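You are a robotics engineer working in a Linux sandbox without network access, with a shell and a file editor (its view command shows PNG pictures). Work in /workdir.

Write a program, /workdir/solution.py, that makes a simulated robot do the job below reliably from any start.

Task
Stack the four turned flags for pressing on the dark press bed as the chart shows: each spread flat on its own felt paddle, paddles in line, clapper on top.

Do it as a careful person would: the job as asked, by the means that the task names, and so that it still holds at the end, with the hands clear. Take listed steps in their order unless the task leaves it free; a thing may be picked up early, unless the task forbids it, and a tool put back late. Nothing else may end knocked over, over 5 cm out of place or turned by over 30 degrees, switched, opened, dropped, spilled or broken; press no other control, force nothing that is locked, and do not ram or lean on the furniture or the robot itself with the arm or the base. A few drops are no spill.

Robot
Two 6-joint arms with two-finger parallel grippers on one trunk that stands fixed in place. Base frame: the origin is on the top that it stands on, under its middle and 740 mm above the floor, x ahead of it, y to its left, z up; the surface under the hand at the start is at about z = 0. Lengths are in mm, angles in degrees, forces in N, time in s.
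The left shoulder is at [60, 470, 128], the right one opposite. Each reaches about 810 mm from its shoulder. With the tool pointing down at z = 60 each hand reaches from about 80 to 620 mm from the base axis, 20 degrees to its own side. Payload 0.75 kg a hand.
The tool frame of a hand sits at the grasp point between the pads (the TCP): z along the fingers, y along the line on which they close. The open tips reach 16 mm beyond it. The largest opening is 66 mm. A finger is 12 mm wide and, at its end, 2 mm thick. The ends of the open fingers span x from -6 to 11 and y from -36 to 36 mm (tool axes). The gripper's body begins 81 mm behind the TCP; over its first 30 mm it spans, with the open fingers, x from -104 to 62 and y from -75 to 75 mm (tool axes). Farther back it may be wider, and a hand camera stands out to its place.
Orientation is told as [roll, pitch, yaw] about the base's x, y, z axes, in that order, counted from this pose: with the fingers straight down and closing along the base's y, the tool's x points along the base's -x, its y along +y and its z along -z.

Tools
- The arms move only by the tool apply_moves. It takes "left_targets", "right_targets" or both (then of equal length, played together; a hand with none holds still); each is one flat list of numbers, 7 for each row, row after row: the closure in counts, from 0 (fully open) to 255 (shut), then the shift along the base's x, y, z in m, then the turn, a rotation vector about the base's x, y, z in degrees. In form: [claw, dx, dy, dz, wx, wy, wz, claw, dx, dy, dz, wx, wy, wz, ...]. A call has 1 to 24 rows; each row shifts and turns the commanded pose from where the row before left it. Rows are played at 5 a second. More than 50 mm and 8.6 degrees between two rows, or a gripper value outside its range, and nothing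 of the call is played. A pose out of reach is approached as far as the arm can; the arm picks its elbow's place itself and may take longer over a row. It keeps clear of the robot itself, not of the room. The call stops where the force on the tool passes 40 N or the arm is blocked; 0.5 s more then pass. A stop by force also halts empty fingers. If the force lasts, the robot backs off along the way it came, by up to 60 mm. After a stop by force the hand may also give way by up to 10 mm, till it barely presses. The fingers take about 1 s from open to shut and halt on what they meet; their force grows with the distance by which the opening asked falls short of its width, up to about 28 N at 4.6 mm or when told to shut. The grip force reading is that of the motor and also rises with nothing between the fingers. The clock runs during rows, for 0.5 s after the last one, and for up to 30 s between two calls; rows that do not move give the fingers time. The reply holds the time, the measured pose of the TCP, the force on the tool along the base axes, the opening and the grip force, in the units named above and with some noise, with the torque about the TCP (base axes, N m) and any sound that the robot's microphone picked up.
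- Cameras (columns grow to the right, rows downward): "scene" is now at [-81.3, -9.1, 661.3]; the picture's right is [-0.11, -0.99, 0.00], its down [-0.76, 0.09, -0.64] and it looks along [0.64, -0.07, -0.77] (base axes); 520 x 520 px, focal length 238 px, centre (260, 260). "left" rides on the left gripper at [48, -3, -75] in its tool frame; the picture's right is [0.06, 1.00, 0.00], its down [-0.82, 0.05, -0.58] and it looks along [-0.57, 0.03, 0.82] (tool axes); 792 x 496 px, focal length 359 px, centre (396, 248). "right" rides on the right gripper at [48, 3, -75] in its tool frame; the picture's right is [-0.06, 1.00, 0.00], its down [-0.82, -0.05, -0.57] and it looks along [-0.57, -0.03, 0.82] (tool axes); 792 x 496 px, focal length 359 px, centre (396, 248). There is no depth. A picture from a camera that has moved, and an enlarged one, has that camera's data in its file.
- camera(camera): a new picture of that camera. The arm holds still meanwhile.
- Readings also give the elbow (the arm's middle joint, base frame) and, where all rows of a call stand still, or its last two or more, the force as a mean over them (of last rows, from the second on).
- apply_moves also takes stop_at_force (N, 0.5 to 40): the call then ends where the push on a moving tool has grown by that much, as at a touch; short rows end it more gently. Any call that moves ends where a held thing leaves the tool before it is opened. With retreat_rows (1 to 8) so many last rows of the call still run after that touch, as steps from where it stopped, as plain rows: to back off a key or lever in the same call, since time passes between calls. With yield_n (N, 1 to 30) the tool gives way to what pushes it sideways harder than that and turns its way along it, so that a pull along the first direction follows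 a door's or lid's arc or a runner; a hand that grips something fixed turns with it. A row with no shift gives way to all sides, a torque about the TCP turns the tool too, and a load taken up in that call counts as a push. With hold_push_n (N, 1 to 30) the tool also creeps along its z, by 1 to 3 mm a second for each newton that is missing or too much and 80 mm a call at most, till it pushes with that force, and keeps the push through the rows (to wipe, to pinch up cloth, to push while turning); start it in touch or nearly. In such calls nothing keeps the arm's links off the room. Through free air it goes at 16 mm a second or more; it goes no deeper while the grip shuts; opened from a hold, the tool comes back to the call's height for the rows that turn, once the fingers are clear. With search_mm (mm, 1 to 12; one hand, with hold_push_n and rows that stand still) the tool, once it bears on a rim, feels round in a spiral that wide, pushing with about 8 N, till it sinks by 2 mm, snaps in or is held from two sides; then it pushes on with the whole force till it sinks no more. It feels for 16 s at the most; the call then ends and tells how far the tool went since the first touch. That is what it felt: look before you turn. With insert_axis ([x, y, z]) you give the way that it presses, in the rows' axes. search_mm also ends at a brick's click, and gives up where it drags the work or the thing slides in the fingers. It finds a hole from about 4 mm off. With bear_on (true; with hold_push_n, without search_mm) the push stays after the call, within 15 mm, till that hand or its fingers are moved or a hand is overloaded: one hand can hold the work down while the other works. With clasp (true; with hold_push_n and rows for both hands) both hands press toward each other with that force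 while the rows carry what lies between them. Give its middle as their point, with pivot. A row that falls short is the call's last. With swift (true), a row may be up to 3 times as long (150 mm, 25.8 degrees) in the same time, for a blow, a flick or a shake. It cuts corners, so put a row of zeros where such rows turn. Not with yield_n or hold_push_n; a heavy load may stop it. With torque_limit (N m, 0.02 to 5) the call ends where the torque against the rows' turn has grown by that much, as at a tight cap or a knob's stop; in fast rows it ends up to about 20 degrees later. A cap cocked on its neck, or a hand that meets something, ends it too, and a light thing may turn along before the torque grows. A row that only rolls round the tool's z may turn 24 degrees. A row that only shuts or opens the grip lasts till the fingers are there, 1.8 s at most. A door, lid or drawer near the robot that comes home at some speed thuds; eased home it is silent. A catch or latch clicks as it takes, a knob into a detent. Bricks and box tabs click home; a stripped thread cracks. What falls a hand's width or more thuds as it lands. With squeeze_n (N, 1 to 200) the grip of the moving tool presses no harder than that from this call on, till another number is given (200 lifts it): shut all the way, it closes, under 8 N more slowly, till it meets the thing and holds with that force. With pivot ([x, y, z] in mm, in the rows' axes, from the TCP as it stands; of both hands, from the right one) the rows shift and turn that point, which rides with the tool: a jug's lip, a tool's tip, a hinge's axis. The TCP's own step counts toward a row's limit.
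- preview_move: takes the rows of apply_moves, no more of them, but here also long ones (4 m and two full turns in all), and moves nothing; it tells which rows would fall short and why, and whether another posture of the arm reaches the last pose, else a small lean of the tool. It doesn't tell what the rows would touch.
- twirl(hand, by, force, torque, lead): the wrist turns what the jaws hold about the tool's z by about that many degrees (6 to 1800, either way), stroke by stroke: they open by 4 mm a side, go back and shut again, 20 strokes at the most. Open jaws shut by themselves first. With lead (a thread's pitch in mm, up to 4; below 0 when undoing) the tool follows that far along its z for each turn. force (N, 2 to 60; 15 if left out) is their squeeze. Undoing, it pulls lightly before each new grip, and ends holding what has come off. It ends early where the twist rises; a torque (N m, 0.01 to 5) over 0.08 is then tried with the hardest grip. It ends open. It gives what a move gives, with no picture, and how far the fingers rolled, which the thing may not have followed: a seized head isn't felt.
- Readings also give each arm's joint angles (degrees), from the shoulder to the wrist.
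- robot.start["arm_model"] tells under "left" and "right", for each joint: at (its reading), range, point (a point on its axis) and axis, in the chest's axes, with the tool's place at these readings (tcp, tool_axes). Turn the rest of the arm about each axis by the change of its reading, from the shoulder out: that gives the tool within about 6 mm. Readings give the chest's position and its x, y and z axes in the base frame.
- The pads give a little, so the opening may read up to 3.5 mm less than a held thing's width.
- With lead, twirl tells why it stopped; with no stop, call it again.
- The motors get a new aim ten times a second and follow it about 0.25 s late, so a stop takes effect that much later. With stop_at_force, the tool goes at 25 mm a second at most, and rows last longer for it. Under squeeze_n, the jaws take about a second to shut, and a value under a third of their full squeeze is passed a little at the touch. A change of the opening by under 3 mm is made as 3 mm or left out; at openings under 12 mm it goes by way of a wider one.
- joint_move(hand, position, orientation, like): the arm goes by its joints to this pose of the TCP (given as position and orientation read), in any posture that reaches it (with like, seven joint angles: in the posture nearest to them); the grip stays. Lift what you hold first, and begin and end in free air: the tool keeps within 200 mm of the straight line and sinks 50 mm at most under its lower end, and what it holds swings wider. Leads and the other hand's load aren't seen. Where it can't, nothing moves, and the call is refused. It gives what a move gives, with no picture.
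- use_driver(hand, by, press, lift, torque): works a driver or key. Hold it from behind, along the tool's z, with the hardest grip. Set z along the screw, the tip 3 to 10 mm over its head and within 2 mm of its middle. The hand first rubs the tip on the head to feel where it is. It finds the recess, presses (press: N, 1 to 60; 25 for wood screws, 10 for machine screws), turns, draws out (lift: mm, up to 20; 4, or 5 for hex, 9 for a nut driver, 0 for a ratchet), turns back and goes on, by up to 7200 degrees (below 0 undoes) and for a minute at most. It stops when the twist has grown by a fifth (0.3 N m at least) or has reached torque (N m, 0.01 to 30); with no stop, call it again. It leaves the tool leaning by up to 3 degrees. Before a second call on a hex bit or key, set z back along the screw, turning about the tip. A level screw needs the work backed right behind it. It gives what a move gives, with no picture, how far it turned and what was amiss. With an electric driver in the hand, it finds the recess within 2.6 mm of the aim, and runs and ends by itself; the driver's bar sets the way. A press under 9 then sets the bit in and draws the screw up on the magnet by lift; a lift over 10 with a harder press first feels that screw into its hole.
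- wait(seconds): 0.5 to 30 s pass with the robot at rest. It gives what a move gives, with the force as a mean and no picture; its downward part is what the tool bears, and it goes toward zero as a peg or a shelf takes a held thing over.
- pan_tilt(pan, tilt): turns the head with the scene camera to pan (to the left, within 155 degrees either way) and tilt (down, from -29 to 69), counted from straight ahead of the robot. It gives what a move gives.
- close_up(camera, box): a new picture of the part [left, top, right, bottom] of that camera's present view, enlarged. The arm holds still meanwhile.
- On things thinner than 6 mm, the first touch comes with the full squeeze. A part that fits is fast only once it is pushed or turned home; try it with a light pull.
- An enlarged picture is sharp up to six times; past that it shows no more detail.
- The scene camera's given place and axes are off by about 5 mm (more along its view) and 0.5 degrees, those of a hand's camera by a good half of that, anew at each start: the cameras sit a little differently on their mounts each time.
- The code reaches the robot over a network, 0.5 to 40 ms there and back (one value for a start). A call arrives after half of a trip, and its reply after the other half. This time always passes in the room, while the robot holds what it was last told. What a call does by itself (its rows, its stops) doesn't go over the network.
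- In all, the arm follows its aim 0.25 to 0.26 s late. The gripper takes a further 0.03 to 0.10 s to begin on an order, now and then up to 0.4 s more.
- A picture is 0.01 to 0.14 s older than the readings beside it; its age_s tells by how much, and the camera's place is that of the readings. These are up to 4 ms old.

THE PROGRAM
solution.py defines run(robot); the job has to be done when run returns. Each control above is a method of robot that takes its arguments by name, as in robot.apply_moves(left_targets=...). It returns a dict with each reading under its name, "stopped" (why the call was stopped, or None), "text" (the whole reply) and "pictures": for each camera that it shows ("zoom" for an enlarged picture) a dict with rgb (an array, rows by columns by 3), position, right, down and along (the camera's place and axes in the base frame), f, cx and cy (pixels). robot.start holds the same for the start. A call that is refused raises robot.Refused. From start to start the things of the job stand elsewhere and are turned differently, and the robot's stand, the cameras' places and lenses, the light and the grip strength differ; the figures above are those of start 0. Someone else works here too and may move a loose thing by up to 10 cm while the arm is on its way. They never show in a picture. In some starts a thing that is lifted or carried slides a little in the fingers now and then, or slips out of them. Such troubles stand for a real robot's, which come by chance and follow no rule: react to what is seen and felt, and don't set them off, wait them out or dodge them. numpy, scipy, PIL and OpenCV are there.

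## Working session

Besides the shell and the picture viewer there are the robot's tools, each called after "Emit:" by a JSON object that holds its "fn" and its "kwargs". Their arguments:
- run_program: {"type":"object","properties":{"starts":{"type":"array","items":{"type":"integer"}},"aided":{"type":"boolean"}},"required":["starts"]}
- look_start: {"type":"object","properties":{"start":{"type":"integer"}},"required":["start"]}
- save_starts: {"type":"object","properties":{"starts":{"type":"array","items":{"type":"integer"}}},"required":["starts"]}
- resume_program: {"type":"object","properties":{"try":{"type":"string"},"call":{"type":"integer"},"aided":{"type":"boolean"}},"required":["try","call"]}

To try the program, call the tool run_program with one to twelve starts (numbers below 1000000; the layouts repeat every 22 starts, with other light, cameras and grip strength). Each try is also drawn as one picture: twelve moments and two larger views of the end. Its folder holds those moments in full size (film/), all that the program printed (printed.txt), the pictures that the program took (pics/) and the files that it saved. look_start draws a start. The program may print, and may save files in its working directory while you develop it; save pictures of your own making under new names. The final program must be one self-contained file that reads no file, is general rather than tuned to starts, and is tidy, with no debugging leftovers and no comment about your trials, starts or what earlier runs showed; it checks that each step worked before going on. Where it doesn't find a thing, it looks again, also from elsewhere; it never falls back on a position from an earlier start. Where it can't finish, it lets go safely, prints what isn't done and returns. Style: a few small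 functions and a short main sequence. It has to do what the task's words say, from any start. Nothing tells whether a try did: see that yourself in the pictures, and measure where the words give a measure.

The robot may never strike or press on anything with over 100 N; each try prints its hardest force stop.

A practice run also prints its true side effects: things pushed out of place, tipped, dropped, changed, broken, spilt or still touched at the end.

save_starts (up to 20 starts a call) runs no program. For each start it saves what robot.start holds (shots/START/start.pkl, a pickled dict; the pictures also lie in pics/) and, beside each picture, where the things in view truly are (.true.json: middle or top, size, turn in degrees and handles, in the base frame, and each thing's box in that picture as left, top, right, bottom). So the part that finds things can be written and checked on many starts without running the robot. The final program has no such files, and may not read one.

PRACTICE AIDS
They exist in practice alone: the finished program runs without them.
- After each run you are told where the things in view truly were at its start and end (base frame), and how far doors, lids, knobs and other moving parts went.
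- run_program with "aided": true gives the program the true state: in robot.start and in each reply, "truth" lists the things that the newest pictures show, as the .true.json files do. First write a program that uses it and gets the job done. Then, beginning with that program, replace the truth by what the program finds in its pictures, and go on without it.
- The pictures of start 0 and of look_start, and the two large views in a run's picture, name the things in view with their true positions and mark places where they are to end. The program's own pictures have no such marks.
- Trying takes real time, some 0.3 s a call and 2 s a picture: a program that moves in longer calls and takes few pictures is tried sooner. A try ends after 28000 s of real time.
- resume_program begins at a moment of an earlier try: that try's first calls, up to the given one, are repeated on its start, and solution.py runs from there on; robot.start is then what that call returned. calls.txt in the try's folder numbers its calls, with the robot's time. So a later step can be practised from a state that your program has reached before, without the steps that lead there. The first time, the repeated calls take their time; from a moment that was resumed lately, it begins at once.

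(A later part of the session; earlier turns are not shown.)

```bash
cd /workdir && tail -32 runs/051_start52/dev.txt | cut -c1-200 | head -22; echo; sed -n '/^27[0-9] /,$p' runs/051_start50/dev.txt | cut -c1-220 | head -50
```

```text
288 t364   grip change [0. 0. 0. 0. 0. 0.] gap 23.4
291 t367     move r (335 -227 154|168 t35.0) n3 [ 0.4  0.6 -0.4 -0.2  0.  -0.1] F [2. 1. 1.]
292 t367   look r [ 0.6  2.2 -0.4  0.1  0.1 -0. ] 325/355 clapper 50/58 (326 -223 102|168 t0.3) err[-5 -2 0|-0] T0 
292 t367   grip change [0. 0. 0. 0. 0. 0.] gap 23.4
296 t370     move r (335 -227 149|168 t35.0) n4 [-0.3 -1.6  1.2  0.2 -0.   0. ] F [ 0. -0. -7.]
297 t371       step (335 -227 144|168 t35.0) [ 0.2 -0.9 -0.5] Fz -1.8
298 t372       step (335 -227 142|168 t35.0) [ 0.5  0.4 -0.1] Fz -2.4
299 t372       step (335 -227 140|168 t35.0) [ 0.1  0.1 -1. ] Fz 2.9
300 t373       step (335 -227 138|168 t35.0) [ 0.3  0.1 -2.7] Fz 5.9
301 t374       step (335 -227 136|168 t35.0) [ 0.4  0.1 -4.6] Fz 11.3
302 t375     press (334 -228 140|168 t35.1) gap 23.4 F [-2.8, -1.5, -2.5]
304 t378     move r (368 -236 190|168 t35.3) n1 [  1.   -0.1 -10.   -0.4   0.6  -0.4] F [-10.  -4.  -3.]
306 t379   look r [-7.   1.6 -8.5  0.1  0.5  0. ] 385/431 clapper 39/54 (330 -224 88|168 t0.0) err[-1 -3 -1|-0] T0 
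306 t379   seated True [  3.4   2.    0.    0.    0.  180. ]
306 t379 DONE clapper 9
306 t379   xx follow the right arm can't reach [ 395. -243.  240.]
306 t379   xx move the right arm can't reach [ 395. -243.  240.]
306 t379   xx follow the right arm can't reach [ 395. -243.  240.]
306 t379   xx move the right arm can't reach [ 395. -243.  240.]
306 t379   xx follow the right arm can't reach [ 395. -243.  240.]
306 t379   xx move the right arm can't reach [ 395. -243.  240.]
306 t379   xx follow the right arm can't reach [ 395. -243.  240.]

270 t344     move r (370 -500 130|90 t0.0) n1 [-1.5 -0.3 -1.6 -0.1  0.1  0. ] F [ 1. -0.  4.]
271 t344   look r [ 4.5 -0.2  1.5 -0.   0.1  0.1] 526/596
271 t344 move_rigid right clapper (540 -289 12|90 t0.0) grip (-3 0 52|180 t12.0) to (343 -245 88|159 t0.0)
273 t354     move r (540 -308 138|-90 t12.0) n2 [ 0.6 -0.1  1.   0.2  0.1 -0.3] F [-7. -3. -1.]
274 t354   look r [-1.7  2.   2.2 -0.2 -0.1 -0.2] 305/332 clapper 21/63 (540 -289 12|90 t0.0) err[99 -301 -0|0] T0 
274 t354   xx locate the clapper is not where it was
274 t354   xx move_rigid the clapper is not where it was
274 t354   xx add_layer the clapper is not where it was
275 t355     move r (537 -318 198|-90 t11.5) n1 [ 0.1 -2.   4.8 -0.1 -0.7  0.2] F [-1.  1. -5.]
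276 t359     move r (340 -450 290|0 t0.0) n1 [ 1.1  1.7 -5.3 -0.6  0.3 -0. ] F [7. 2. 4.]
279 t359 survey stack 8 boa(334 44 0|0 t0.0) bed(332 -247 12|-21 t0.0) pad(342 -250 36|-22 t0.0) dee(375 -257 47|-24 t0.0) pad(342 -248 49|-22 t0.0) hol(358 -255 60|-20 t0.0) pad(342 -246 62|-22 t0.0) sta(358 -252 73|-19
279 t359 move_rigid right clapper (439 15 12|90 t0.0) grip (-7 0 52|0 t24.0) to (352 -252 88|159 t0.0)
280 t367     move r (439 -22 133|90 t24.0) n1 [-1.6  1.3  2.2  0.5 -0.4 -0. ] F [-11. -11.  -4.]
281 t367   look r [ 2.  -1.6 -3.5  0.2  0.3  0.2] 397/430 clapper 57/63 (439 14 12|90 t0.0) err[-2 2 0|0] T0 
282 t368     move r (439 -2 113|90 t24.0) n1 [ 0.5  0.9 -1.1  0.3 -0.1 -0.4] F [-11. -11.  -3.]
283 t368     move r (439 -2 87|90 t24.0) n1 [ 0.1 -0.1 -1.1 -0.1  0.1  0.1] F [3. 2. 4.]
284 t368   look r [ 1.9 -0.7  0.3  0.1 -0.1  0. ] 390/423 clapper 47/54 (439 15 12|90 t0.0) err[-2 3 -0|0] T0 
289 t373     move r (439 8 64|90 t24.0) n4 [ 1.  -0.6 -0.1  0.  -0.2 -0.3] F [-3. -4. -5.]
290 t374   hold gap 23.8
291 t376     move r (439 9 169|90 t24.1) n1 [-2.   0.7  1.   0.2  0.4  0.2] F [-13. -14.  -8.]
292 t376   look r [ 1.2 -1.  -0.3  0.   0.   0. ] 277/310 clapper 47/54 (443 13 115|90 t0.3) err[-1 3 -0|-0] T1 
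292 t376   grip change [0. 0. 0. 0. 0. 0.] gap 23.8
293 t379     move r (357 -254 169|159 t24.0) n1 [-2.  -0.6 -1.3  0.  -0.8  0.3] F [10.  5. -1.]
294 t379   look r [ 2.  -0.4  0.2 -0.   0.1  0. ] 263/296 clapper 47/54 (356 -251 117|159 t0.8) err[-3 1 -1|1] T1 
294 t379   grip change [0. 0. 0. 0. 0. 0.] gap 23.8
296 t381     move r (357 -254 155|159 t24.0) n2 [-0.3  1.4  0.4  0.  -0.1  0. ] F [ 9.  4. -0.]
297 t381   look r [ 2.3  0.6 -0.3  0.   0.  -0. ] 269/302 clapper 47/54 (355 -253 101|159 t0.1) err[-3 0 0|-0] T0 
297 t381   grip change [0. 0. 0. 0. 0. 0.] gap 23.8
299 t383     move r (357 -254 150|159 t24.0) n2 [ 0.3  0.3  0.2  0.   0.2 -0.2] F [ 0. -0.  0.]
300 t384       step (357 -254 145|159 t24.0) [-0.1 -0.2 -0.2] Fz 0.7
301 t385       step (357 -254 143|159 t24.0) [-0.2 -0.1 -0.5] Fz 0.9
302 t385       step (357 -254 141|159 t24.0) [-0.2 -0.2 -0.9] Fz 5.6
303 t386       step (357 -254 139|159 t24.0) [-0.1 -0.2 -2.7] Fz 10.3
304 t387     press (357 -253 142|159 t24.2) gap 23.8 F [0.3, -0.9, -0.6]
306 t390     move r (379 -262 197|159 t24.3) n1 [ 0.6  0.6 -6.7 -0.   0.1  0.3] F [-10.  -3.  -4.]
308 t391   look r [ -5.5  -0.  -10.3  -0.2   0.4   0.1] 344/404 clapper 48/56 (356 -252 88|159 t0.0) err[-2 -1 -1|-0] T0 
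308 t391   seated True [  3.9   1.3   0.    0.    0.  179.9]
308 t391 DONE clapper 9
309 t392     move r (397 -272 248|159 t24.7) n1 [ 0.5 -0.8 -3.6 -0.1 -0.  -0. ] F [-11.  -5.  -6.]
311 t399     move r (340 -450 290|0 t0.0) n2 [ 1.4 -0.8 -3.7  0.   0.6 -0.5] F [ 2.  1. -2.]
314 t399 survey stack 9 boa(334 44 0|0 t0.0) bed(332 -247 12|-21 t0.0) pad(342 -250 36|-22 t0.0) dee(375 -257 47|-24 t0.0) pad(342 -248 49|-22 t0.0) hol(358 -255 60|-20 t0.0) pad(342 -246 62|-22 t0.0) sta(358 -252 73|-19
315 t399 END p[-1  2 13  0] p[-1  4 26  0] p[-1  6 39  0] c[  14    6   53 -179] deer? holly? star? forest[[49, -37, 13], [47, 38, 13], [-51, -1, 13]] 1.0
```

```bash
cd /workdir && awk '$1>=128 && $1<=260' runs/051_start46/dev.txt | grep -v " look \| align " | cut -c1-200 | head -70; cat dev/hook.py | head -120
```

```text
129 t165     move l (340 450 290|0 t0.0) n1 [ 0.6  0.8 -6.5  0.8  0.8  0.1] F [-6.  0. -8.]
132 t165 move_rigid right paddle (284 3 12|1 t0.0) grip (-82 0 19|0 t0.0) to (330 -255 62|-40 t0.0)
133 t170     move r (202 2 106|1 t0.0) n1 [-1.5  1.4  2.6  0.  -0.6  0.1] F [ -4. -11.  -2.]
135 t171     move r (202 2 56|1 t0.0) n1 [-1.3  0.7 -1.8  0.   0.1  0.3] F [1. 3. 3.]
141 t176     move r (202 4 31|1 t0.0) n4 [ -2.4  -2.9 -11.9  -1.5   0.3   0.2] F [ -4. -19.  29.]
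142 t177   xx take_hold the fingers didn't get hold of the paddle
142 t177   xx move_rigid the fingers didn't get hold of the paddle
142 t177   xx add_layer the fingers didn't get hold of the paddle
144 t180   xx move the right arm fell short of [203.   6.  98.]
145 t182     move r (199 1 121|1 t3.3) n1 [ 0.3 -1.4  0.9 -0.  -0.   0. ] F [-0. -1. -5.]
147 t187     move r (340 -450 290|0 t0.0) n1 [ 0.7 -1.8 -8.  -0.6  0.8  0.2] F [-6.  1. -6.]
150 t187 survey stack 4 boa(334 44 0|-1 t0.0) bed(322 -253 12|-41 t0.0) pad(331 -257 36|-41 t0.0) dee(344 -269 47|-24 t0.0) pad(330 -255 49|-40 t0.0) hol(344 -266 60|-41 t0.0) pad(272 84 12|-3 t0.0) p
150 t187 move_rigid right paddle (272 84 12|-3 t0.0) grip (-82 0 19|0 t0.0) to (330 -255 62|-40 t0.0)
151 t201     move r (191 87 106|-3 t0.0) n1 [-1.3  1.  -1.  -0.3 -0.4 -0.2] F [ -5. -18.  -4.]
153 t202     move r (191 88 56|-3 t0.0) n1 [ 0.3  1.6  1.5  0.1 -0.  -0.2] F [1. 4. 3.]
156 t204     move r (191 87 31|-3 t0.0) n1 [ 0.8 -0.1 -1.5 -0.1  0.1  0.2] F [1. 3. 3.]
157 t206   hold gap 29.2
158 t207     move r (190 88 109|-3 t0.1) n1 [ 0.1 -2.   1.3  0.2 -0.1  0. ] F [ -5. -19.  -5.]
159 t207   grip change [-1.6  0.  -0.9  0.   0.6  0. ] gap 29.2
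160 t212     move r (265 -201 109|-40 t0.6) n1 [-1.9 -2.4 -6.2 -0.7  0.6 -0. ] F [ 6.  7. -0.]
161 t212   grip change [ 0.  0.  0. -0.  0.  0.] gap 29.2
163 t214     move r (265 -201 95|-40 t0.6) n2 [ 0.3 -0.  -0.1 -0.2  0.1 -0.2] F [-0.  0.  2.]
164 t214   grip change [-0.  -0.   0.  -0.  -0.1 -0. ] gap 29.2
165 t215     move r (265 -201 90|-40 t0.5) n1 [-0.3 -0.1 -0.8 -0.2  0.3 -0.3] F [2. 2. 3.]
166 t216       step (265 -201 85|-40 t0.5) [-0.7 -0.4  0.6] Fz 2.6
167 t216       step (265 -201 83|-40 t0.5) [-0.4 -0.2 -0.1] Fz -2.7
168 t217       step (265 -201 81|-40 t0.5) [-0.6  0.2 -0.4] Fz -0.7
169 t218       step (265 -201 79|-40 t0.5) [-0.8 -0.7 -0.6] Fz 6.4
170 t219       step (265 -201 77|-40 t0.5) [-0.7 -0.8 -2.3] Fz 6.9
171 t220     press (266 -200 79|-40 t0.5) gap 29.2 F [-3.9, -4.1, 5.9]
173 t223     move r (267 -200 137|-41 t0.6) n1 [ 0.3 -1.1 -0.9  0.3 -0.4 -0.3] F [-0. -0. -5.]
175 t224   seated True [-1.3  0.6  0.   0.   0.   0. ]
175 t224 DONE paddle 5
175 t224 move_flag right star (385 -386 -0|1 t0.0) grip (10 0 16|90 t0.0) to (339 -263 73|-40 t0.0)
177 t230     move r (395 -386 120|91 t0.0) n2 [-0.9  0.6 -1.5  0.1  0.1  0.6] F [-4. -1.  2.]
178 t231     move r (395 -386 91|91 t0.0) n1 [-1.8  1.3 -1.9  0.1  0.   0.2] F [1. 1. 4.]
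180 t233     move r (395 -386 41|91 t0.0) n1 [-0.9 -0.8 -0.9 -0.2 -0.   0.1] F [2. 0. 4.]
183 t235     move r (395 -385 27|91 t0.0) n1 [ 0.6 -0.4  0.4 -0.1  0.1 -0.1] F [ 1. -0.  3.]
184 t236       step (395 -385 22|91 t0.0) [ 0.2 -0.6  0. ] Fz 2.8
185 t237       step (395 -385 20|91 t0.0) [-0.3 -0.7 -1.6] Fz 7.3
186 t238     press (395 -384 21|91 t0.2) gap 30.1 F [-3.9, -1.1, 8.9]
187 t241     press (396 -384 22|91 t0.4) gap 7.6 F [-3.1, -1.1, 7.5]
187 t241   hold gap 7.6
188 t244     move r (396 -384 179|91 t0.4) n1 [ 0.8 -0.1  3.5 -0.  -0.1  0.1] F [ 0.  0. -6.]
189 t244   grip change [0. 0. 0. 0. 0. 0.] gap 7.4
190 t246     move r (297 -225 179|50 t0.4) n1 [-1.2  0.4 -0.8  0.  -0.  -0.3] F [-6. -6. -4.]
191 t246   grip change [0. 0. 0. 0. 0. 0.] gap 7.4
192 t250     move r (353 -272 114|50 t0.4) n1 [ 1.2 -0.6 -0.9 -0.   0.2  0.2] F [1. 1. 4.]
193 t251       step (348 -268 103|50 t0.4) [-0.8  0.8 -1. ] Fz 3.8
195 t254     move r (348 -269 163|50 t0.4) n1 [ 0.2 -0.4  0.3  0.  -0.1 -0.1] F [-0.  0. -5.]
197 t255   RES star [[51, -38, 13], [56, 35, 14], [-41, 5, 13]] 1.0 64/66
197 t255   seated True [10.3  1.1  0.   0.   0.  -2.4]
197 t255   length star 90
197 t255 DONE star 6
197 t255 slide left paddle (228 386 12|9 t0.0) grip (30 0 27|0 t0.0) to (260 386 12|9 t0.0)
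198 t262     move r (340 -450 290|0 t0.0) n1 [ 2.1 -1.1 -0.7 -0.3  0.4 -0.2] F [-1.  1. -5.]
199 t264     move l (258 390 114|9 t0.0) n1 [-2.8 -0.4 -5.2  0.3  0.   0.1] F [0. 1. 5.]
201 t265     move l (260 389 64|9 t0.0) n1 [-0.2 -1.  -2.5  0.1  0.2 -0.4] F [ 2. -0.  5.]
204 t268     move l (261 389 50|9 t0.0) n1 [ 0.1  0.7  0.8  0.2  0.4 -0.1] F [1. 0. 5.]
205 t269       step (261 389 45|9 t0.0) [-0.1 -0.1  0.5] Fz 8.4
206 t270     press (261 389 44|9 t0.1) gap 43.9 F [0.4, -1.0, 11.2]
208 t273     move l (287 390 104|9 t0.2) n1 [ 0.1 -1.8  2.8 -0.2 -0.1 -0.2] F [-1.  0. -6.]
210 t274 move_rigid left paddle (258 385 12|9 t0.0) grip (-80 0 19|0 t24.0) to (282 0 12|0 t0.0)
211 t276     move l (209 378 100|9 t24.0) n1 [-2.9 -0.5 -1.   0.2  0.4 -0.1] F [ 1. -1.  2.]
213 t278     move l (186 375 70|9 t24.0) n1 [ 0.1  1.5 -2.  -0.1  0.1  0.3] F [ 8. -2.  0.]
214 t278     move l (186 375 54|9 t24.0) n1 [ 0.5  1.3  0.5  0.2 -0.2  0.3] F [ 2. -1.  5.]
217 t281     move l (176 374 31|9 t24.0) n1 [-0.   0.4  1.2 -0.2 -0.2 -0.2] F [3. 0. 5.]
218 t282   hold gap 29.2
219 t283     move l (175 374 57|9 t24.2) n1 [ 1.7 -1.4  2.  -0.1 -0.1  0.3] F [-0.  1. -7.]
220 t283   grip change [-1.7  0.  -0.1 -0.  -0.2  0. ] gap 29.2


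import pickle
np.set_printoptions(precision=1,suppress=True,linewidth=200)
SYM=dict(bed=90,clapper=180,board=180)
def true_things(r):
    T=[]
    for t in r.get('truth',[]):
        c=np.array(t['centre'],float); nm=t['name']
        if 'paddle' in nm: o=Thing('paddle',pose(c[0],c[1],c[2]-7,t['yaw']+90)@pose(18))
        elif 'bed' in nm: o=Thing('bed',pose(c[0],c[1],c[2]-12,t['yaw']))
        elif 'board' in nm: o=Thing('board',pose(c[0],c[1],0,t['yaw']+90))
        elif 'clapper' in nm: o=Thing('clapper',pose(c[0],c[1],c[2]-28,t['yaw']+90))
        elif 'flag' in nm:
            C=np.array(t['own_corners'][:3]); m=C.mean(0); d=m-C[2]; o=Thing(nm.split()[1],pose(m[0],m[1],m[2]-1,np.degrees(np.arctan2(d[1],d[0]))))
        else: continue
        o.raw=t; T.append(o)
    return T
class Log:
    def __init__(s,robot): s.r=robot; s.start=robot.start; s.Refused=robot.Refused; s.log=[('start',{},robot.start)]; s.last=robot.start; s.f=open('dev.txt','w'); s.T=true_things(robot.start); s.looks=[]
    def __getattr__(s,n):
        def f(**k):
            r=getattr(s.r,n)(**k); s.log.append((n,k,r)); s.last=r if 'time_s' in r else s.last
            if r.get('pictures'): s.T=true_things(r)
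            if r.get('stopped') or r.get('sound'): s.say('!!',r.get('stopped'),r.get('sound'))
            return r
        return f
    def say(s,*a): print(len(s.log)-1,'t%.0f'%s.last['time_s'],*a,file=s.f,flush=True)
    def save(s): pickle.dump(s.log,open('log.pkl','wb')); pickle.dump(s.looks,open('looks.pkl','wb'))
def brief(p): return '(%.0f %.0f %.0f|%.0f t%.1f)'%(*p[:3,3],heading(p),tilt(p))
def versus(rb,t):
    O=[o for o in rb.T if o.kind==t.kind]
    if not O: return ''
    o=min(O,key=lambda o:norm(o.place-t.place)); e=t.place-o.place
    return 'err[%.0f %.0f %.0f|%.0f] T%s %s'%(*e,wrapped(heading(t.pose)-heading(o.pose),SYM.get(t.kind,360)),o.raw.get('tilt',''),o.raw.get('lies_open',''))
def wrap(owner,name,after=None,before=None):
    old=owner[name] if isinstance(owner,dict) else getattr(owner,name)
    def new(*a,**k):
        c=before(*a,**k) if before else None
        try: r=old(*a,**k)
        except Trouble as e: LOG.say('  xx',name,e); raise
        if after: after(c,r,*a,**k)
        return r
    owner.__setitem__(name,new) if isinstance(owner,dict) else setattr(owner,name,new)
def keep(c,arm,view,target):
    LOG.looks.append(dict(call=len(LOG.log)-1,side=arm.side,carrier=view.carrier,mount=view.mount,gap=arm.gap,target=c.things.index(target) if target in c.things else None,things=[(t.kind,t.pose,t.matched,t.shown) for t in c.things]))
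def looked(p,v,c,arm,target=None):
    target=target or arm.load; keep(c,arm,v,target); O=c.besides(target)
    LOG.say('  look',arm.side[0],between(p,arm.pose),'%d/%d'%(sum(t.matched for t in O),sum(t.shown for t in O)),*([target.kind,'%d/%d'%(target.matched,target.shown),brief(target.pose),versus(LOG,target)] if target else []))
wrap(Cell,'look',looked,lambda c,arm,target=None:arm.pose)
wrap(Cell,'survey',lambda p,r,c:LOG.say('survey stack',len(c.stack),*[t.kind[:3]+brief(t.pose) for t in c.things]))
wrap(Arm,'move',lambda n,r,a,h,*x,**k:LOG.say('    move',a.side[0],brief(h),'n%d'%(len(LOG.log)-n),between(a.pose,h),'F',np.array(LOG.last[a.side+'_contact_force']).round()),lambda *a,**k:len(LOG.log))
wrap(Arm,'press',lambda n,r,a,*x,**k:LOG.say('    press',brief(a.pose),'gap',a.gap,'F',LOG.last[a.side+'_contact_force']))
wrap(Arm,'follow',lambda n,r,a,h,st,*x,**k:LOG.say('      step',brief(h),between(a.pose,h)[:3],'Fz',a.support) if st==4 else 0)
G=globals()
for nm in ('move_rigid','move_flag','slide'):
    wrap(G,nm,None,lambda c,arm,t,g,goal,nm=nm:LOG.say(nm,arm.side,t.kind,brief(t.pose),'grip',brief(g),'to',brief(goal() if callable(goal) else goal)))
wrap(G,'take_hold',lambda p,r,arm,*a:LOG.say('  hold gap',arm.gap))
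wrap(G,'check_load',lambda p,r,c,arm:LOG.say('  grip change',between(p,arm.grip),'gap',arm.gap),lambda c,arm:arm.grip)
wrap(G,'add_layer',lambda p,r,c,kind:LOG.say('DONE',kind,len(c.stack)))
wrap(G,'pat_down',None,lambda c,a,t:LOG.say('pat_down'))
wrap(G,'inspect',None,lambda c,t:LOG.say('inspect',t.kind))
wrap(G,'shift_bed',lambda p,r,c:LOG.say('shift_bed',c.bed_pushed,brief(c.bed.pose)) if c.bed_pushed else 0)
wrap(G,'misfit',lambda p,r,c,t:LOG.say('  seated',r.max()<1,between(np.eye(4),inv(seat(c,t.kind))@t.pose)) if norm(t.place-c.top.place)<80 else 0)
def flagtruth(name):
    O=[t for t in LOG.T if t.kind==name]; P=[t for t in LOG.T if t.kind=='paddle']
    if not O or not P: return '?'
    o=O[0]; P=min(P,key=lambda t:norm(t.place-o.place+(0,0,13)))
    return '%s %s'%(apply(inv(P.pose),o.raw['own_corners'][:3]).round().astype(int).tolist(),o.raw['lies_open'])
wrap(Cell,'locate',lambda p,r,c,arm,t:LOG.say('  RES',t.kind,flagtruth(t.kind),'%d/%d'%(t.matched,t.shown)) if t.kind in PRINTS and t.place[2]>30 else 0)
wrap(G,'smooth',None,lambda c,t:LOG.say('smooth',t.kind))
wrap(G,'clear_away',None,lambda c,t:LOG.say('clear_away',t.kind))
wrap(G,'laid_length',lambda p,r,v,f,pad:LOG.say('  length',f.kind,'%.0f'%r))
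TRIES=9
_run=run
def run(robot):
    global LOG
    LOG=Log(robot)
    try: _run(LOG)
    except BaseException:
        import traceback; LOG.say(traceback.format_exc()); print('CRASH')
    finally:
        LOG.camera(camera='scene'); P=sorted([t for t in LOG.T if t.kind in('paddle','clapper')],key=lambda t:t.place[2])
        LOG.say('END',*['%s%s'%(t.kind[0],between(np.eye(4),inv(P[0].pose)@t.pose)[[0,1,2,5]].round().astype(int)) for t in P[1:]],*[n+flagtruth(n) for n in CHART_ORDER]); LOG.save()
```

```bash
cd /workdir && awk '$1>=132 && $1<=150' runs/051_start46/dev.txt | cut -c1-420; awk '$1>=240 && $1<=256' runs/051_start46/dev.txt | cut -c1-200; grep survey runs/051_start50/dev.txt | cut -c1-420; cat tmp/tt.py; python3 tmp/tt.py 051_start46 125 150 paddle
```

```text
132 t165 move_rigid right paddle (284 3 12|1 t0.0) grip (-82 0 19|0 t0.0) to (330 -255 62|-40 t0.0)
133 t170     move r (202 2 106|1 t0.0) n1 [-1.5  1.4  2.6  0.  -0.6  0.1] F [ -4. -11.  -2.]
134 t170   look r [ 1.9  1.4  1.5  0.1  0.2 -0.2] 348/365 paddle 156/175 (284 3 12|1 t0.6) err[-4 8 -0|1] T0 
135 t171     move r (202 2 56|1 t0.0) n1 [-1.3  0.7 -1.8  0.   0.1  0.3] F [1. 3. 3.]
136 t171   look r [-0.   0.4  1.3  0.1 -0.  -0.1] 217/230 paddle 145/164 (284 4 12|1 t0.8) err[-1 -12 0|2] T0 
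141 t176     move r (202 4 31|1 t0.0) n4 [ -2.4  -2.9 -11.9  -1.5   0.3   0.2] F [ -4. -19.  29.]
142 t177   xx take_hold the fingers didn't get hold of the paddle
142 t177   xx move_rigid the fingers didn't get hold of the paddle
142 t177   xx add_layer the fingers didn't get hold of the paddle
144 t180   xx move the right arm fell short of [203.   6.  98.]
145 t182     move r (199 1 121|1 t3.3) n1 [ 0.3 -1.4  0.9 -0.  -0.   0. ] F [-0. -1. -5.]
147 t187     move r (340 -450 290|0 t0.0) n1 [ 0.7 -1.8 -8.  -0.6  0.8  0.2] F [-6.  1. -6.]
150 t187 survey stack 4 boa(334 44 0|-1 t0.0) bed(322 -253 12|-41 t0.0) pad(331 -257 36|-41 t0.0) dee(344 -269 47|-24 t0.0) pad(330 -255 49|-40 t0.0) hol(344 -266 60|-41 t0.0) pad(272 84 12|-3 t0.0) pad(228 386 12|9 t0.0) cla(439 13 12|89 t0.0) sta(385 -386 -0|1 t0.0) for(250 -512 -0|-17 t0.1)
150 t187 move_rigid right paddle (272 84 12|-3 t0.0) grip (-82 0 19|0 t0.0) to (330 -255 62|-40 t0.0)
240 t310     move r (200 -1 106|-179 t0.0) n1 [-1.   0.1 -1.6  0.   0.3  0.2] F [1. 2. 4.]
241 t310   look r [ 3.9  1.5  1.5 -0.  -0.2 -0.2] 233/271 paddle 68/68 (281 -0 11|1 t0.3) err[-7 9 -1|1] T0 
242 t312     move r (199 -1 56|-179 t0.0) n1 [ 1.1 -0.   1.3 -0.  -0.  -0.2] F [1. 2. 3.]
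243 t312   look r [ 1.9  1.7  0.5  0.  -0.3 -0. ] 184/222 paddle 63/63 (281 -1 12|1 t0.6) err[-7 8 -0|1] T0 
245 t314     move r (199 -1 31|-179 t0.0) n1 [ 1.1  0.2 -0.2 -0.1  0.1 -0.2] F [ 0.  4. 12.]
246 t315   hold gap 29.2
247 t317 !! stopped in row 7 (right hand): the held thing left the tool; the commanded pose is now the measured one None
247 t317   xx follow the right arm was stopped: stopped in row 7 (right hand): the held thing left the tool; the commanded pose is now the measured one
247 t317   xx move the right arm was stopped: stopped in row 7 (right hand): the held thing left the tool; the commanded pose is now the measured one
247 t317   xx move_rigid the right arm was stopped: stopped in row 7 (right hand): the held thing left the tool; the commanded pose is now the measured one
247 t317   xx add_layer the right arm was stopped: stopped in row 7 (right hand): the held thing left the tool; the commanded pose is now the measured one
250 t321     move r (199 -0 175|-179 t0.5) n2 [ 1.1  0.8  6.4  0.9 -0.3  0. ] F [ 1. -1. -4.]
253 t330     move r (340 -450 290|0 t0.0) n2 [ 0.7 -0.4 -5.2  0.6 -0.2 -0.1] F [-6.  0. -6.]
256 t330 survey stack 6 boa(334 44 0|-1 t0.0) bed(322 -253 12|-41 t0.0) pad(331 -257 36|-41 t0.0) dee(344 -269 47|-24 t0.0) pad(330 -255 49|-40 t0.0) hol(344 -266 60|-41 t0.0) pad(329 -253 62|-40 t0.0
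256 t330 move_rigid right paddle (267 3 12|2 t0.0) grip (-82 0 19|180 t0.0) to (329 -253 75|-40 t0.0)
8 t7 survey stack 0 boa(334 44 0|0 t0.0) bed(321 -280 12|-21 t0.0) pad(293 -51 12|0 t0.0) pad(293 79 12|0 t0.0) pad(266 211 12|-8 t0.0) pad(282 403 12|80 t0.0) dee(388 -503 0|1 t0.0) hol(262 -395 -0|-2 t0.0) for(255 -518 -0|-17 t0.0)
21 t40 survey stack 0 boa(334 44 0|0 t0.0) bed(332 -247 12|-22 t0.0) pad(293 -51 12|0 t0.0) pad(266 211 12|-8 t0.0) pad(292 79 12|0 t0.0) pad(282 403 12|80 t0.0) dee(389 -503 -0|1 t0.0) hol(262 -395 -0|-2 t0.1) sta(390 -393 -0|1 t0.0) for(255 -518 -0|-17 t0.1)
279 t359 survey stack 8 boa(334 44 0|0 t0.0) bed(332 -247 12|-21 t0.0) pad(342 -250 36|-22 t0.0) dee(375 -257 47|-24 t0.0) pad(342 -248 49|-22 t0.0) hol(358 -255 60|-20 t0.0) pad(342 -246 62|-22 t0.0) sta(358 -252 73|-19 t0.0) pad(352 -252 75|-21 t0.0) for(356 -249 86|-19 t0.0) cla(439 15 12|90 t0.0)
314 t399 survey stack 9 boa(334 44 0|0 t0.0) bed(332 -247 12|-21 t0.0) pad(342 -250 36|-22 t0.0) dee(375 -257 47|-24 t0.0) pad(342 -248 49|-22 t0.0) hol(358 -255 60|-20 t0.0) pad(342 -246 62|-22 t0.0) sta(358 -252 73|-19 t0.0) pad(352 -252 75|-21 t0.0) for(356 -249 86|-19 t0.0) cla(356 -252 88|159 t0.0)
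# true poses over a run, printed when they change: tt.py run a b kinds
import sys,pickle,numpy as np
exec(open('/workdir/src/a_geometry.py').read()); exec(open('/workdir/src/b_vision.py').read())
s=open('/workdir/dev/hook.py').read(); exec(s[:s.index('class Log')])
run,a,b=sys.argv[1],int(sys.argv[2]),int(sys.argv[3]); kinds=sys.argv[4].split(',')
L=pickle.load(open(f'/workdir/runs/{run}/log.pkl','rb')); t=0; seen=set()
for i,(n,k,r) in enumerate(L[:b]):
    t=r.get('time_s',t)
    if i<a or not r.get('pictures'): continue
    S=['%s(%.0f %.0f %.0f|%.0f %s)'%(x.kind[:3],*x.place,heading(x.pose),x.raw.get('tilt',x.raw.get('lies_open'))) for x in true_things(r) if x.kind in kinds and (x.kind!='paddle' or x.place[1]<-150)]
    new=[x for x in S if x not in seen]; seen|=set(S)
    if new: print(i,round(t),*new)
128 161 pad(336 -265 36|-41 0) pad(335 -263 49|-41 0)
```

```bash
cd /workdir && cat tmp/rs.py; cat tmp/reg.py; cat src/b_vision.py
```

```text
# replay a survey of a run: rs.py run call(last close-up) [nstack]
exec(open('/workdir/tmp/common.py').read())
import pickle
r,call=sys.argv[1],int(sys.argv[2]); L=load(r); K=pickle.load(open(f'/workdir/runs/{r}/looks.pkl','rb'))
if L[0][2]['time_s']<1: F=Fake(L); c=Cell(F); c.survey()
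else:
    S=pickle.load(open('/workdir/tmp/res.pkl','rb')); F=Fake(L); F.start=S['start']; c=Cell(F); c.scene_camera,c.tiles=S['cam'],S['tiles']
k=[k for k in K if k['call']<=call][-1]; T=[Thing(a,b,CREASED[a] if a in PRINTS and b[2,3]>20 else None) for a,b,_,_ in k['things']]; n=int(sys.argv[3])
c.board,c.bed,c.stack=T[0],T[1],T[2:2+n]; c.pinched={t.kind for t in T if t.kind in PRINTS and t.place[2]>20}
F.z=[L[i][2] for i in (call-2,call-1,call)]; rgb=mosaic([L[i] for i in (call-2,call-1,call)])['rgb']
_f=find
def find(view,things,kind,height,*a,**k):
    R=_f(view,things,kind,height,*a,**k)
    if R: print(' find',kind,round(height),[(t.place.round().astype(int).tolist(),round(heading(t.pose)),round(tilt(t.pose)),int(t.matched),int(t.shown)) for t in R])
    return R
c.survey(); print(len(c.stack),[t.kind[:3] for t in c.loose],c.juts_out())
save('a.png',cv2.resize(draw(c.last_view,rgb,c.things),None,fx=.85,fy=.85,interpolation=cv2.INTER_AREA))
# first surveys of recorded runs against the truth
exec(open('/workdir/tmp/common.py').read())
import os
os.environ['OMP_NUM_THREADS']='1'
R=sorted(sum([glob.glob(f'/workdir/runs/{p}*') for p in sys.argv[2:]],[]))[int(sys.argv[1])::2]
for d in R:
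    r=d.split('/')[-1]; L=load(r)
    if L[0][2]['time_s']>1: continue
    c=Cell(Fake(L)); t=time.time(); c.survey(); z=[i for i,(n,_,_) in enumerate(L) if n=='close_up'][2]; T=truth(L,z+1)
    bad=[]
    for x in c.things[1:]:
        if not any(o.kind==x.kind for o in T): bad.append(x.kind+'?'); continue
        e=cmp(x,T)
        if norm(e[:2])>24 or abs(e[3])>8: bad.append('%s%s'%(x.kind,e.round()))
    print(r[1:].replace('_start',':'),'miss',[k[:3] for k in('paddle','clapper',*CHART_ORDER) if c.missing(k)],*bad,end=' | ',flush=True)
# ---------------------------------------------------------------- the things

# Colours as (log red/blue, log red/green, log brightness), counted from the table top's.
COLOUR_GAIN = np.array([1.0, 1.5, 0.45])
COLOURS = {name: COLOUR_GAIN * value for name, value in dict(
    table=(0, 0, 0), board=(-0.6, -0.26, -0.04), bed=(0.04, 0.12, -0.4), wood=(0, 0, 0.15),
    felt=(-0.42, -0.15, -0.25), clapper=(0.23, 0.12, -0.3), deer=(-0.07, -0.07, -0.47),
    holly=(0.75, 1, -0.84), star=(-0.27, -0.11, 0.23), forest=(-0.25, -0.19, -0.85)).items()}


class Shape:
    """Outline and bulk of one kind of thing, in a frame at the middle of its underside.

    edges: (start, end, height seen from outside, from inside, colour inside, outside or None)
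    boxes: (least x, greatest x, half width, height, colour on top)
    give: how far the true edges may be from these
    """

    def __init__(self, edges, boxes, yaws, give=1):
        self.edges, self.boxes, self.yaws, self.give = edges, boxes, yaws, give
        self.lines = []
        for start, end, *_ in edges:
            along = np.subtract(end, start)
            points = np.linspace(start, end, int(norm(along) / 4) + 1)
            self.lines.append((np.c_[points, np.zeros(len(points))],
                               np.array([along[1], -along[0], 0]) / norm(along)))
        self.rim = np.vstack([points for points, _ in self.lines])


def sides(back, front, half, trim, which, *looks):
    """Edges of a rectangle, short of its corners: front, left, back, right."""
    ends = {"f": ((front, trim - half), (front, half - trim)), "l": ((front - trim, half), (back + trim, half)),
            "b": ((back, half - trim), (back, trim - half)), "r": ((back + trim, -half), (front - trim, -half))}
    return [(*ends[side], *looks) for side in which]


def flag_shape(colour, crease=0):
    """A pennant, shortened by what the crease of a pinch takes up."""
    side = np.array([[-62, 1.8], [-5, 23.4], [25, 34.8], [30, 36.7]]) + np.outer((1, 1, -1, -1), (crease / 2, 0))
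    side, base = side if crease else side[[0, 3]], 33.3 - crease / 2
    ends = [((base, -34), (base, 34)), *zip(side[1:], side), *zip(side * (1, -1), side[1:] * (1, -1))]
    return Shape([(*pair, 1, 1, colour, None) for pair in ends], [], range(0, 360, 5), 1 + crease / 4)


FELT_EDGES = sides(-66, 66, 42.2, 5, "lr", 13, 10.7, "felt", "wood") + sides(-66, 66, 42.2, 5, "bf", 10.7, 9, "felt", "wood")
SHAPES = {
    "board": Shape(sides(-160, 160, 380, 5, "flbr", 12, 12, "board", None),
                   [(-160, 160, 380, 12, "board")], range(-12, 13)),
    "bed": Shape(sides(-93.5, 93.5, 93.5, 8, "flbr", 3.5, 22.5, "bed", None),
                 [(-95, 95, 95, 24, "bed")], range(-45, 45, 3)),
    "felt": Shape(FELT_EDGES[:3], [], []),
    "paddle": Shape(FELT_EDGES + sides(-67.5, 67.5, 49.7, 8, "lr", 0.5, 13, "wood", None)
                    + sides(-103.5, -67.5, 15, 5, "lbr", 0, 10, "wood", None),
                    [(-67.5, 67.5, 50, 13, "felt"), (-103.5, -67.5, 15, 10, "wood")], range(0, 360, 5)),
    "clapper": Shape(sides(-51, 51, 46, 8, "flbr", 2, 27, "clapper", None),
                     [(-52, 52, 47, 30, "clapper"), (-42, 42, 13, 56, "clapper")], range(0, 180, 5)),
    **{name: flag_shape(name) for name in CHART_ORDER}}
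CREASED = {name: flag_shape(name, 11) for name in CHART_ORDER}    # flags that have been pinched
ROOMY_PADDLE = Shape(FELT_EDGES, [(-77, 77, 59, 13, "felt"), (-113, -67, 24, 13, "wood")], [])

KNOWN = spread(1.5, 1.5, 0.5, 0.3, 0.3, 0.8)
FLAT = spread(5, 5, 0.5, 0.3, 0.3, 4)
FREE = spread(5, 5, 3, 4, 4, 4)
STEADY = spread(*[0.1] * 6)


class Thing:
    def __init__(self, kind, where, shape=None):
        self.kind, self.shape, self.pose = kind, shape or SHAPES[kind], where
        self.matched = self.shown = 0

    @property
    def place(self):
        return self.pose[:3, 3]

    @property
    def rim(self):
        return apply(self.pose, self.shape.rim)

    @property
    def confirmed(self):
        """Whether the last picture showed its outline where it was expected."""
        return self.matched >= max(10, 0.55 * self.shown)

    def distance(self, points):
        """How far outside its footprint the points lie, for each of its boxes."""
        x, y, _ = np.moveaxis(apply(inv(self.pose), points), -1, 0)
        return [np.maximum(np.maximum(back - x, x - front), abs(y) - half)
                for back, front, half, *_ in self.shape.boxes]

    def hides(self, eye, points):
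        eye, points = apply(inv(self.pose), eye), apply(inv(self.pose), points)
        hidden, ray = np.zeros(points.shape[:-1], bool), points - eye + 1e-6
        short = 1 - 6 / norm(ray, axis=-1)
        for back, front, half, height, _ in self.shape.boxes:
            one = (np.array([back - 1, -half - 1, 1]) - eye) / ray
            other = (np.array([front + 1, half + 1, height]) - eye) / ray
            hidden |= np.minimum(one, other).max(-1) < np.minimum(np.maximum(one, other).min(-1), short)
        return hidden


def ground(things, points, below=np.inf, margin=0):
    """Height and colour of the top surface at the points, of things that stand below a height."""
    height = np.zeros(np.shape(points)[:-1])
    colour = np.zeros(np.shape(points))
    for thing in things:
        if thing.place[2] < below:
            for box, distance in zip(thing.shape.boxes, thing.distance(points)):
                over = (distance < margin) & (thing.place[2] + box[3] > height)
                height = np.where(over, thing.place[2] + box[3], height)
                colour = np.where(over[..., None], COLOURS[box[4]], colour)
    return height, colour


# ---------------------------------------------------------------- pictures

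class View:
    """A picture, taken by a camera that is mounted on some carrier."""

    def __init__(self, picture, carrier, mount):
        self.carrier, self.mount = carrier, mount
        self.focus, self.centre = picture["f"], np.array([picture["cx"], picture["cy"]]) - 0.5
        logs = np.log(cv2.GaussianBlur(picture["rgb"].astype(np.float32), (0, 0), 1) + 12)
        red, green, blue = np.moveaxis(logs, -1, 0)
        self.colours = (np.dstack([red - blue, red - green, logs.mean(2)]) * COLOUR_GAIN).astype(np.float32)
        self.clear = np.pad(np.ones(np.subtract(red.shape, 6), np.float32), 3)

    @property
    def camera(self):
        return self.carrier @ self.mount

    @property
    def eye(self):
        return self.camera[:3, 3]

    def project(self, points):
        local = apply(inv(self.camera), points)
        return self.centre + self.focus * local[..., :2] / np.maximum(local[..., 2:], 1)

    def mask(self, points):
        outline = cv2.convexHull(self.project(points).astype(np.int32))
        cv2.fillConvexPoly(self.clear, outline, 0)
        cv2.polylines(self.clear, [outline], True, 0, 6)

    def shows(self, points, things):
        shown = sample(cv2.erode(self.clear, np.ones((7, 7))), self.project(points)) > 0.99
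        for thing in things:
            shown &= ~thing.hides(self.eye, points)
        return shown


def grid(where, half_length, half_width, pitch):
    """Points that cover a rectangle in the plane of a pose."""
    x, y = np.meshgrid(np.arange(-half_length, half_length + 1, pitch), np.arange(-half_width, half_width + 1, pitch))
    return apply(where, np.dstack([x, y, 0 * x]))


def patches(marked):
    """The marked cells of a grid without specks, numbered by the patch that they belong to."""
    return cv2.connectedComponents(cv2.morphologyEx(np.uint8(marked), cv2.MORPH_OPEN, np.ones((3, 3))))[1]


def camera_pose(picture):
    axes = np.c_[picture["right"], picture["down"], picture["along"]]
    left, _, right = np.linalg.svd(axes)
    return frame(picture["position"], left @ right)


def sample(image, pixels):
    grid = np.atleast_2d(pixels[..., 0]).astype(np.float32), np.atleast_2d(pixels[..., 1]).astype(np.float32)
    return cv2.remap(image, *grid, cv2.INTER_LINEAR).reshape(pixels.shape[:-1] + image.shape[2:])


def unit(vectors):
    return vectors / (norm(vectors, axis=-1, keepdims=True) + 1e-9)


def backdrop(view, things, points, level):
    """The colours seen past the points, of what lies no higher than a level."""
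    height, rays = np.full(len(points), level), points - view.eye
    for _ in range(3):
        spots = view.eye + rays * ((height - view.eye[2]) / np.minimum(rays[:, 2], -1))[:, None]
        top, colours = ground(things, spots, level - 7)
        height = np.minimum(top, height)
    return colours


def outline(view, thing, things):
    """Points of a thing's edges that the view shows: places, outward normals, colour steps."""
    parts = []
    for (points, normal), (_, _, low, high, inside, outside) in zip(thing.shape.lines, thing.shape.edges):
        points, normal = apply(thing.pose, points), thing.pose[:3, :3] @ normal
        points = points + thing.pose[:3, 2] * (low if (view.eye - points[0]) @ normal > 0 else high)
        beyond = COLOURS[outside] if outside else backdrop(view, things, points + 2 * normal, thing.place[2])
        parts.append(np.c_[points, np.broadcast_to(normal, points.shape),
                           np.broadcast_to(COLOURS[inside] - beyond, points.shape)])
    parts = np.vstack(parts)
    return parts[view.shows(parts[:, :3], [other for other in things if other is not thing])]


def edge_offsets(view, pixels, across, steps, reach):
    """How many pixels along `across` each expected colour step is found; nan if it is not."""
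    span = np.arange(-int(reach.max()) - 3, int(reach.max()) + 4)
    lines = pixels[:, None] + span[:, None] * across[:, None]
    level = np.einsum("ijk,ik->ij", sample(view.colours, lines), unit(steps))
    level[sample(view.clear, lines) < 0.99] = np.nan
    drop = (level[:, :-4] + level[:, 1:-3] - level[:, 3:-1] - level[:, 4:]) / 2
    before, peak, after, span = drop[:, :-2], drop[:, 1:-1], drop[:, 2:], span[3:-3]
    plain = 0.35 * norm(steps, axis=1, keepdims=True).clip(0.2)
    found = (peak > 0.3 * plain) & (peak >= before) & (peak > after) & (abs(span) <= reach[:, None])
    merit = np.where(found, np.minimum(peak / plain, 1 + peak / plain / 10) * (1.5 - abs(span) / reach[:, None] / 2), 0)
    best = np.arange(len(pixels)), merit.argmax(1)
    shift = 0.5 * (before - after)[best] / np.minimum((before - 2 * peak + after)[best], -1e-6)
    return np.where(found[best], span[best[1]] + shift, np.nan)


def fit(view, things, slack, camera_doubt=STEADY):
    """Fit the view's carrier and the things in `slack` to the edges in the picture.

    Returns the carrier's correction, what doubt remains about it, and the things' fitted poses.
    """
    doubt = block_diag(camera_doubt, *slack.values())
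    prior, change = inv(doubt), np.zeros(len(doubt))
    carrier, copies = view.carrier, {thing: Thing(thing.kind, thing.pose, thing.shape) for thing in slack}
    scene = [copies.get(thing, thing) for thing in things]
    certainty = prior
    for width in (2.5, 2, 1.3, 0.8, 0.4, 0.2, 0.1):
        outlines = [outline(view, copy, scene) for copy in copies.values()]
        owner = np.repeat(np.arange(len(outlines)), [len(part) for part in outlines])
        points, normals, steps = np.hsplit(np.vstack(outlines), 3)
        if not len(points):
            owner = close = np.zeros(0, int)
            break
        pixels = view.project(points)
        slope = np.stack([view.project(points + step) - pixels for step in np.eye(3)], -1)
        along = np.einsum("ijk,ik->ij", slope, np.cross(normals, (0, 0, 1)))
        across = unit(along[:, ::-1] * (1, -1))
        across *= np.sign(np.einsum("ijk,ik,ij->i", slope, normals, across))[:, None]
        pull = np.einsum("ij,ijk->ik", across, slope)
        rows = np.zeros((len(points), len(slack) + 1, 6))
        middles = np.array([copy.place for copy in copies.values()])[owner]
        rows[:, 0] = -np.c_[pull, np.radians(np.cross(points - view.carrier[:3, 3], pull))]
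        rows[np.arange(len(points)), owner + 1] = np.c_[pull, np.radians(np.cross(points - middles, pull))]
        rows = rows.reshape(len(points), -1)
        give = np.array([thing.shape.give for thing in slack])[owner] * norm(pull, axis=1)
        reach = np.maximum(width * np.sqrt((rows @ doubt * rows).sum(1)), give - 1).clip(3, 60)
        offsets = edge_offsets(view, pixels, across, steps, reach)
        found, offsets, step = ~np.isnan(offsets), np.nan_to_num(offsets), np.zeros(len(doubt))
        for _ in range(4):
            weights = 0.25 * found / (1 + (4 * (offsets - rows @ step) / reach) ** 2)
            certainty = rows.T * weights @ rows + prior
            step = np.linalg.solve(certainty, rows.T @ (weights * offsets) - prior @ change)
        close = found & (abs(offsets - rows @ step) < give.clip(1.3))
        change += step
        view.carrier = nudged(carrier, change[:6])
        for (thing, copy), twist in zip(copies.items(), change[6:].reshape(-1, 6)):
            copy.pose = nudged(thing.pose, twist)
    for index, thing in enumerate(slack):
        thing.matched, thing.shown = close[owner == index].sum(), (owner == index).sum()
    return change[:6], inv(certainty)[:6, :6], {thing: copy.pose for thing, copy in copies.items()}


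def candidates(view, things, shape, height, area, count):
    """The poses in an area at which a shape's outline fits the view best."""
    pitch = 2.5
    pad = int(abs(shape.rim).max() * 1.5 / pitch)
    xs, ys = np.arange(*area[:2], pitch), np.arange(*area[2:], pitch)
    floor = np.dstack([*np.meshgrid(xs, ys, indexing="ij"), np.full((len(xs), len(ys)), height)])
    beneath, toward = ground(things, floor, height - 7)[1], (view.eye - floor).astype(np.float32)

    def slopes(level, inside, outside):
        points = floor + (0, 0, level)
        colours = cv2.GaussianBlur(sample(view.colours, view.project(points)), (0, 0), 0.9)
        step = unit(COLOURS[inside] - (COLOURS[outside] if outside else beneath))
        slope = np.array([(part * step).sum(-1) for part in np.gradient(-colours, axis=(0, 1))])
        shown = cv2.erode(view.shows(points, things).astype(np.float32), np.ones((3, 3)))
        return np.float32([*slope / np.sqrt((slope ** 2).sum(0) + 0.025 ** 2), shown])

    layers = {key: slopes(*key) for key in {(level, *edge[4:]) for edge in shape.edges for level in edge[2:4]}}
    best, best_yaw = np.zeros((2, *floor.shape[:2]), np.float32)
    for yaw in shape.yaws:
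        score, turned = np.zeros_like(best), pose(yaw=yaw)
        for (points, normal), (_, _, low, high, *colours) in zip(shape.lines, shape.edges):
            normal = np.float32(apply(turned, normal))
            x, y, shown = np.where(toward @ normal > 0, layers[low, *colours], layers[high, *colours])
            merit = np.pad(shown * ((x * normal[0] + y * normal[1]).clip(0) ** 3 - 0.3), pad)
            for i, j in np.round(apply(turned, points[::2])[:, :2] / pitch).astype(int) + pad:
                score += merit[i:i + len(xs), j:j + len(ys)]
        best_yaw[score > best] = yaw
        best = np.maximum(best, score)
    poses = []
    for _ in range(count):
        i, j = np.unravel_index(best.argmax(), best.shape)
        if best[i, j] > 2:
            poses.append(pose(xs[i], ys[j], height, best_yaw[i, j]))
        cv2.circle(best, (int(j), int(i)), 16, 0, -1)
    return poses
```

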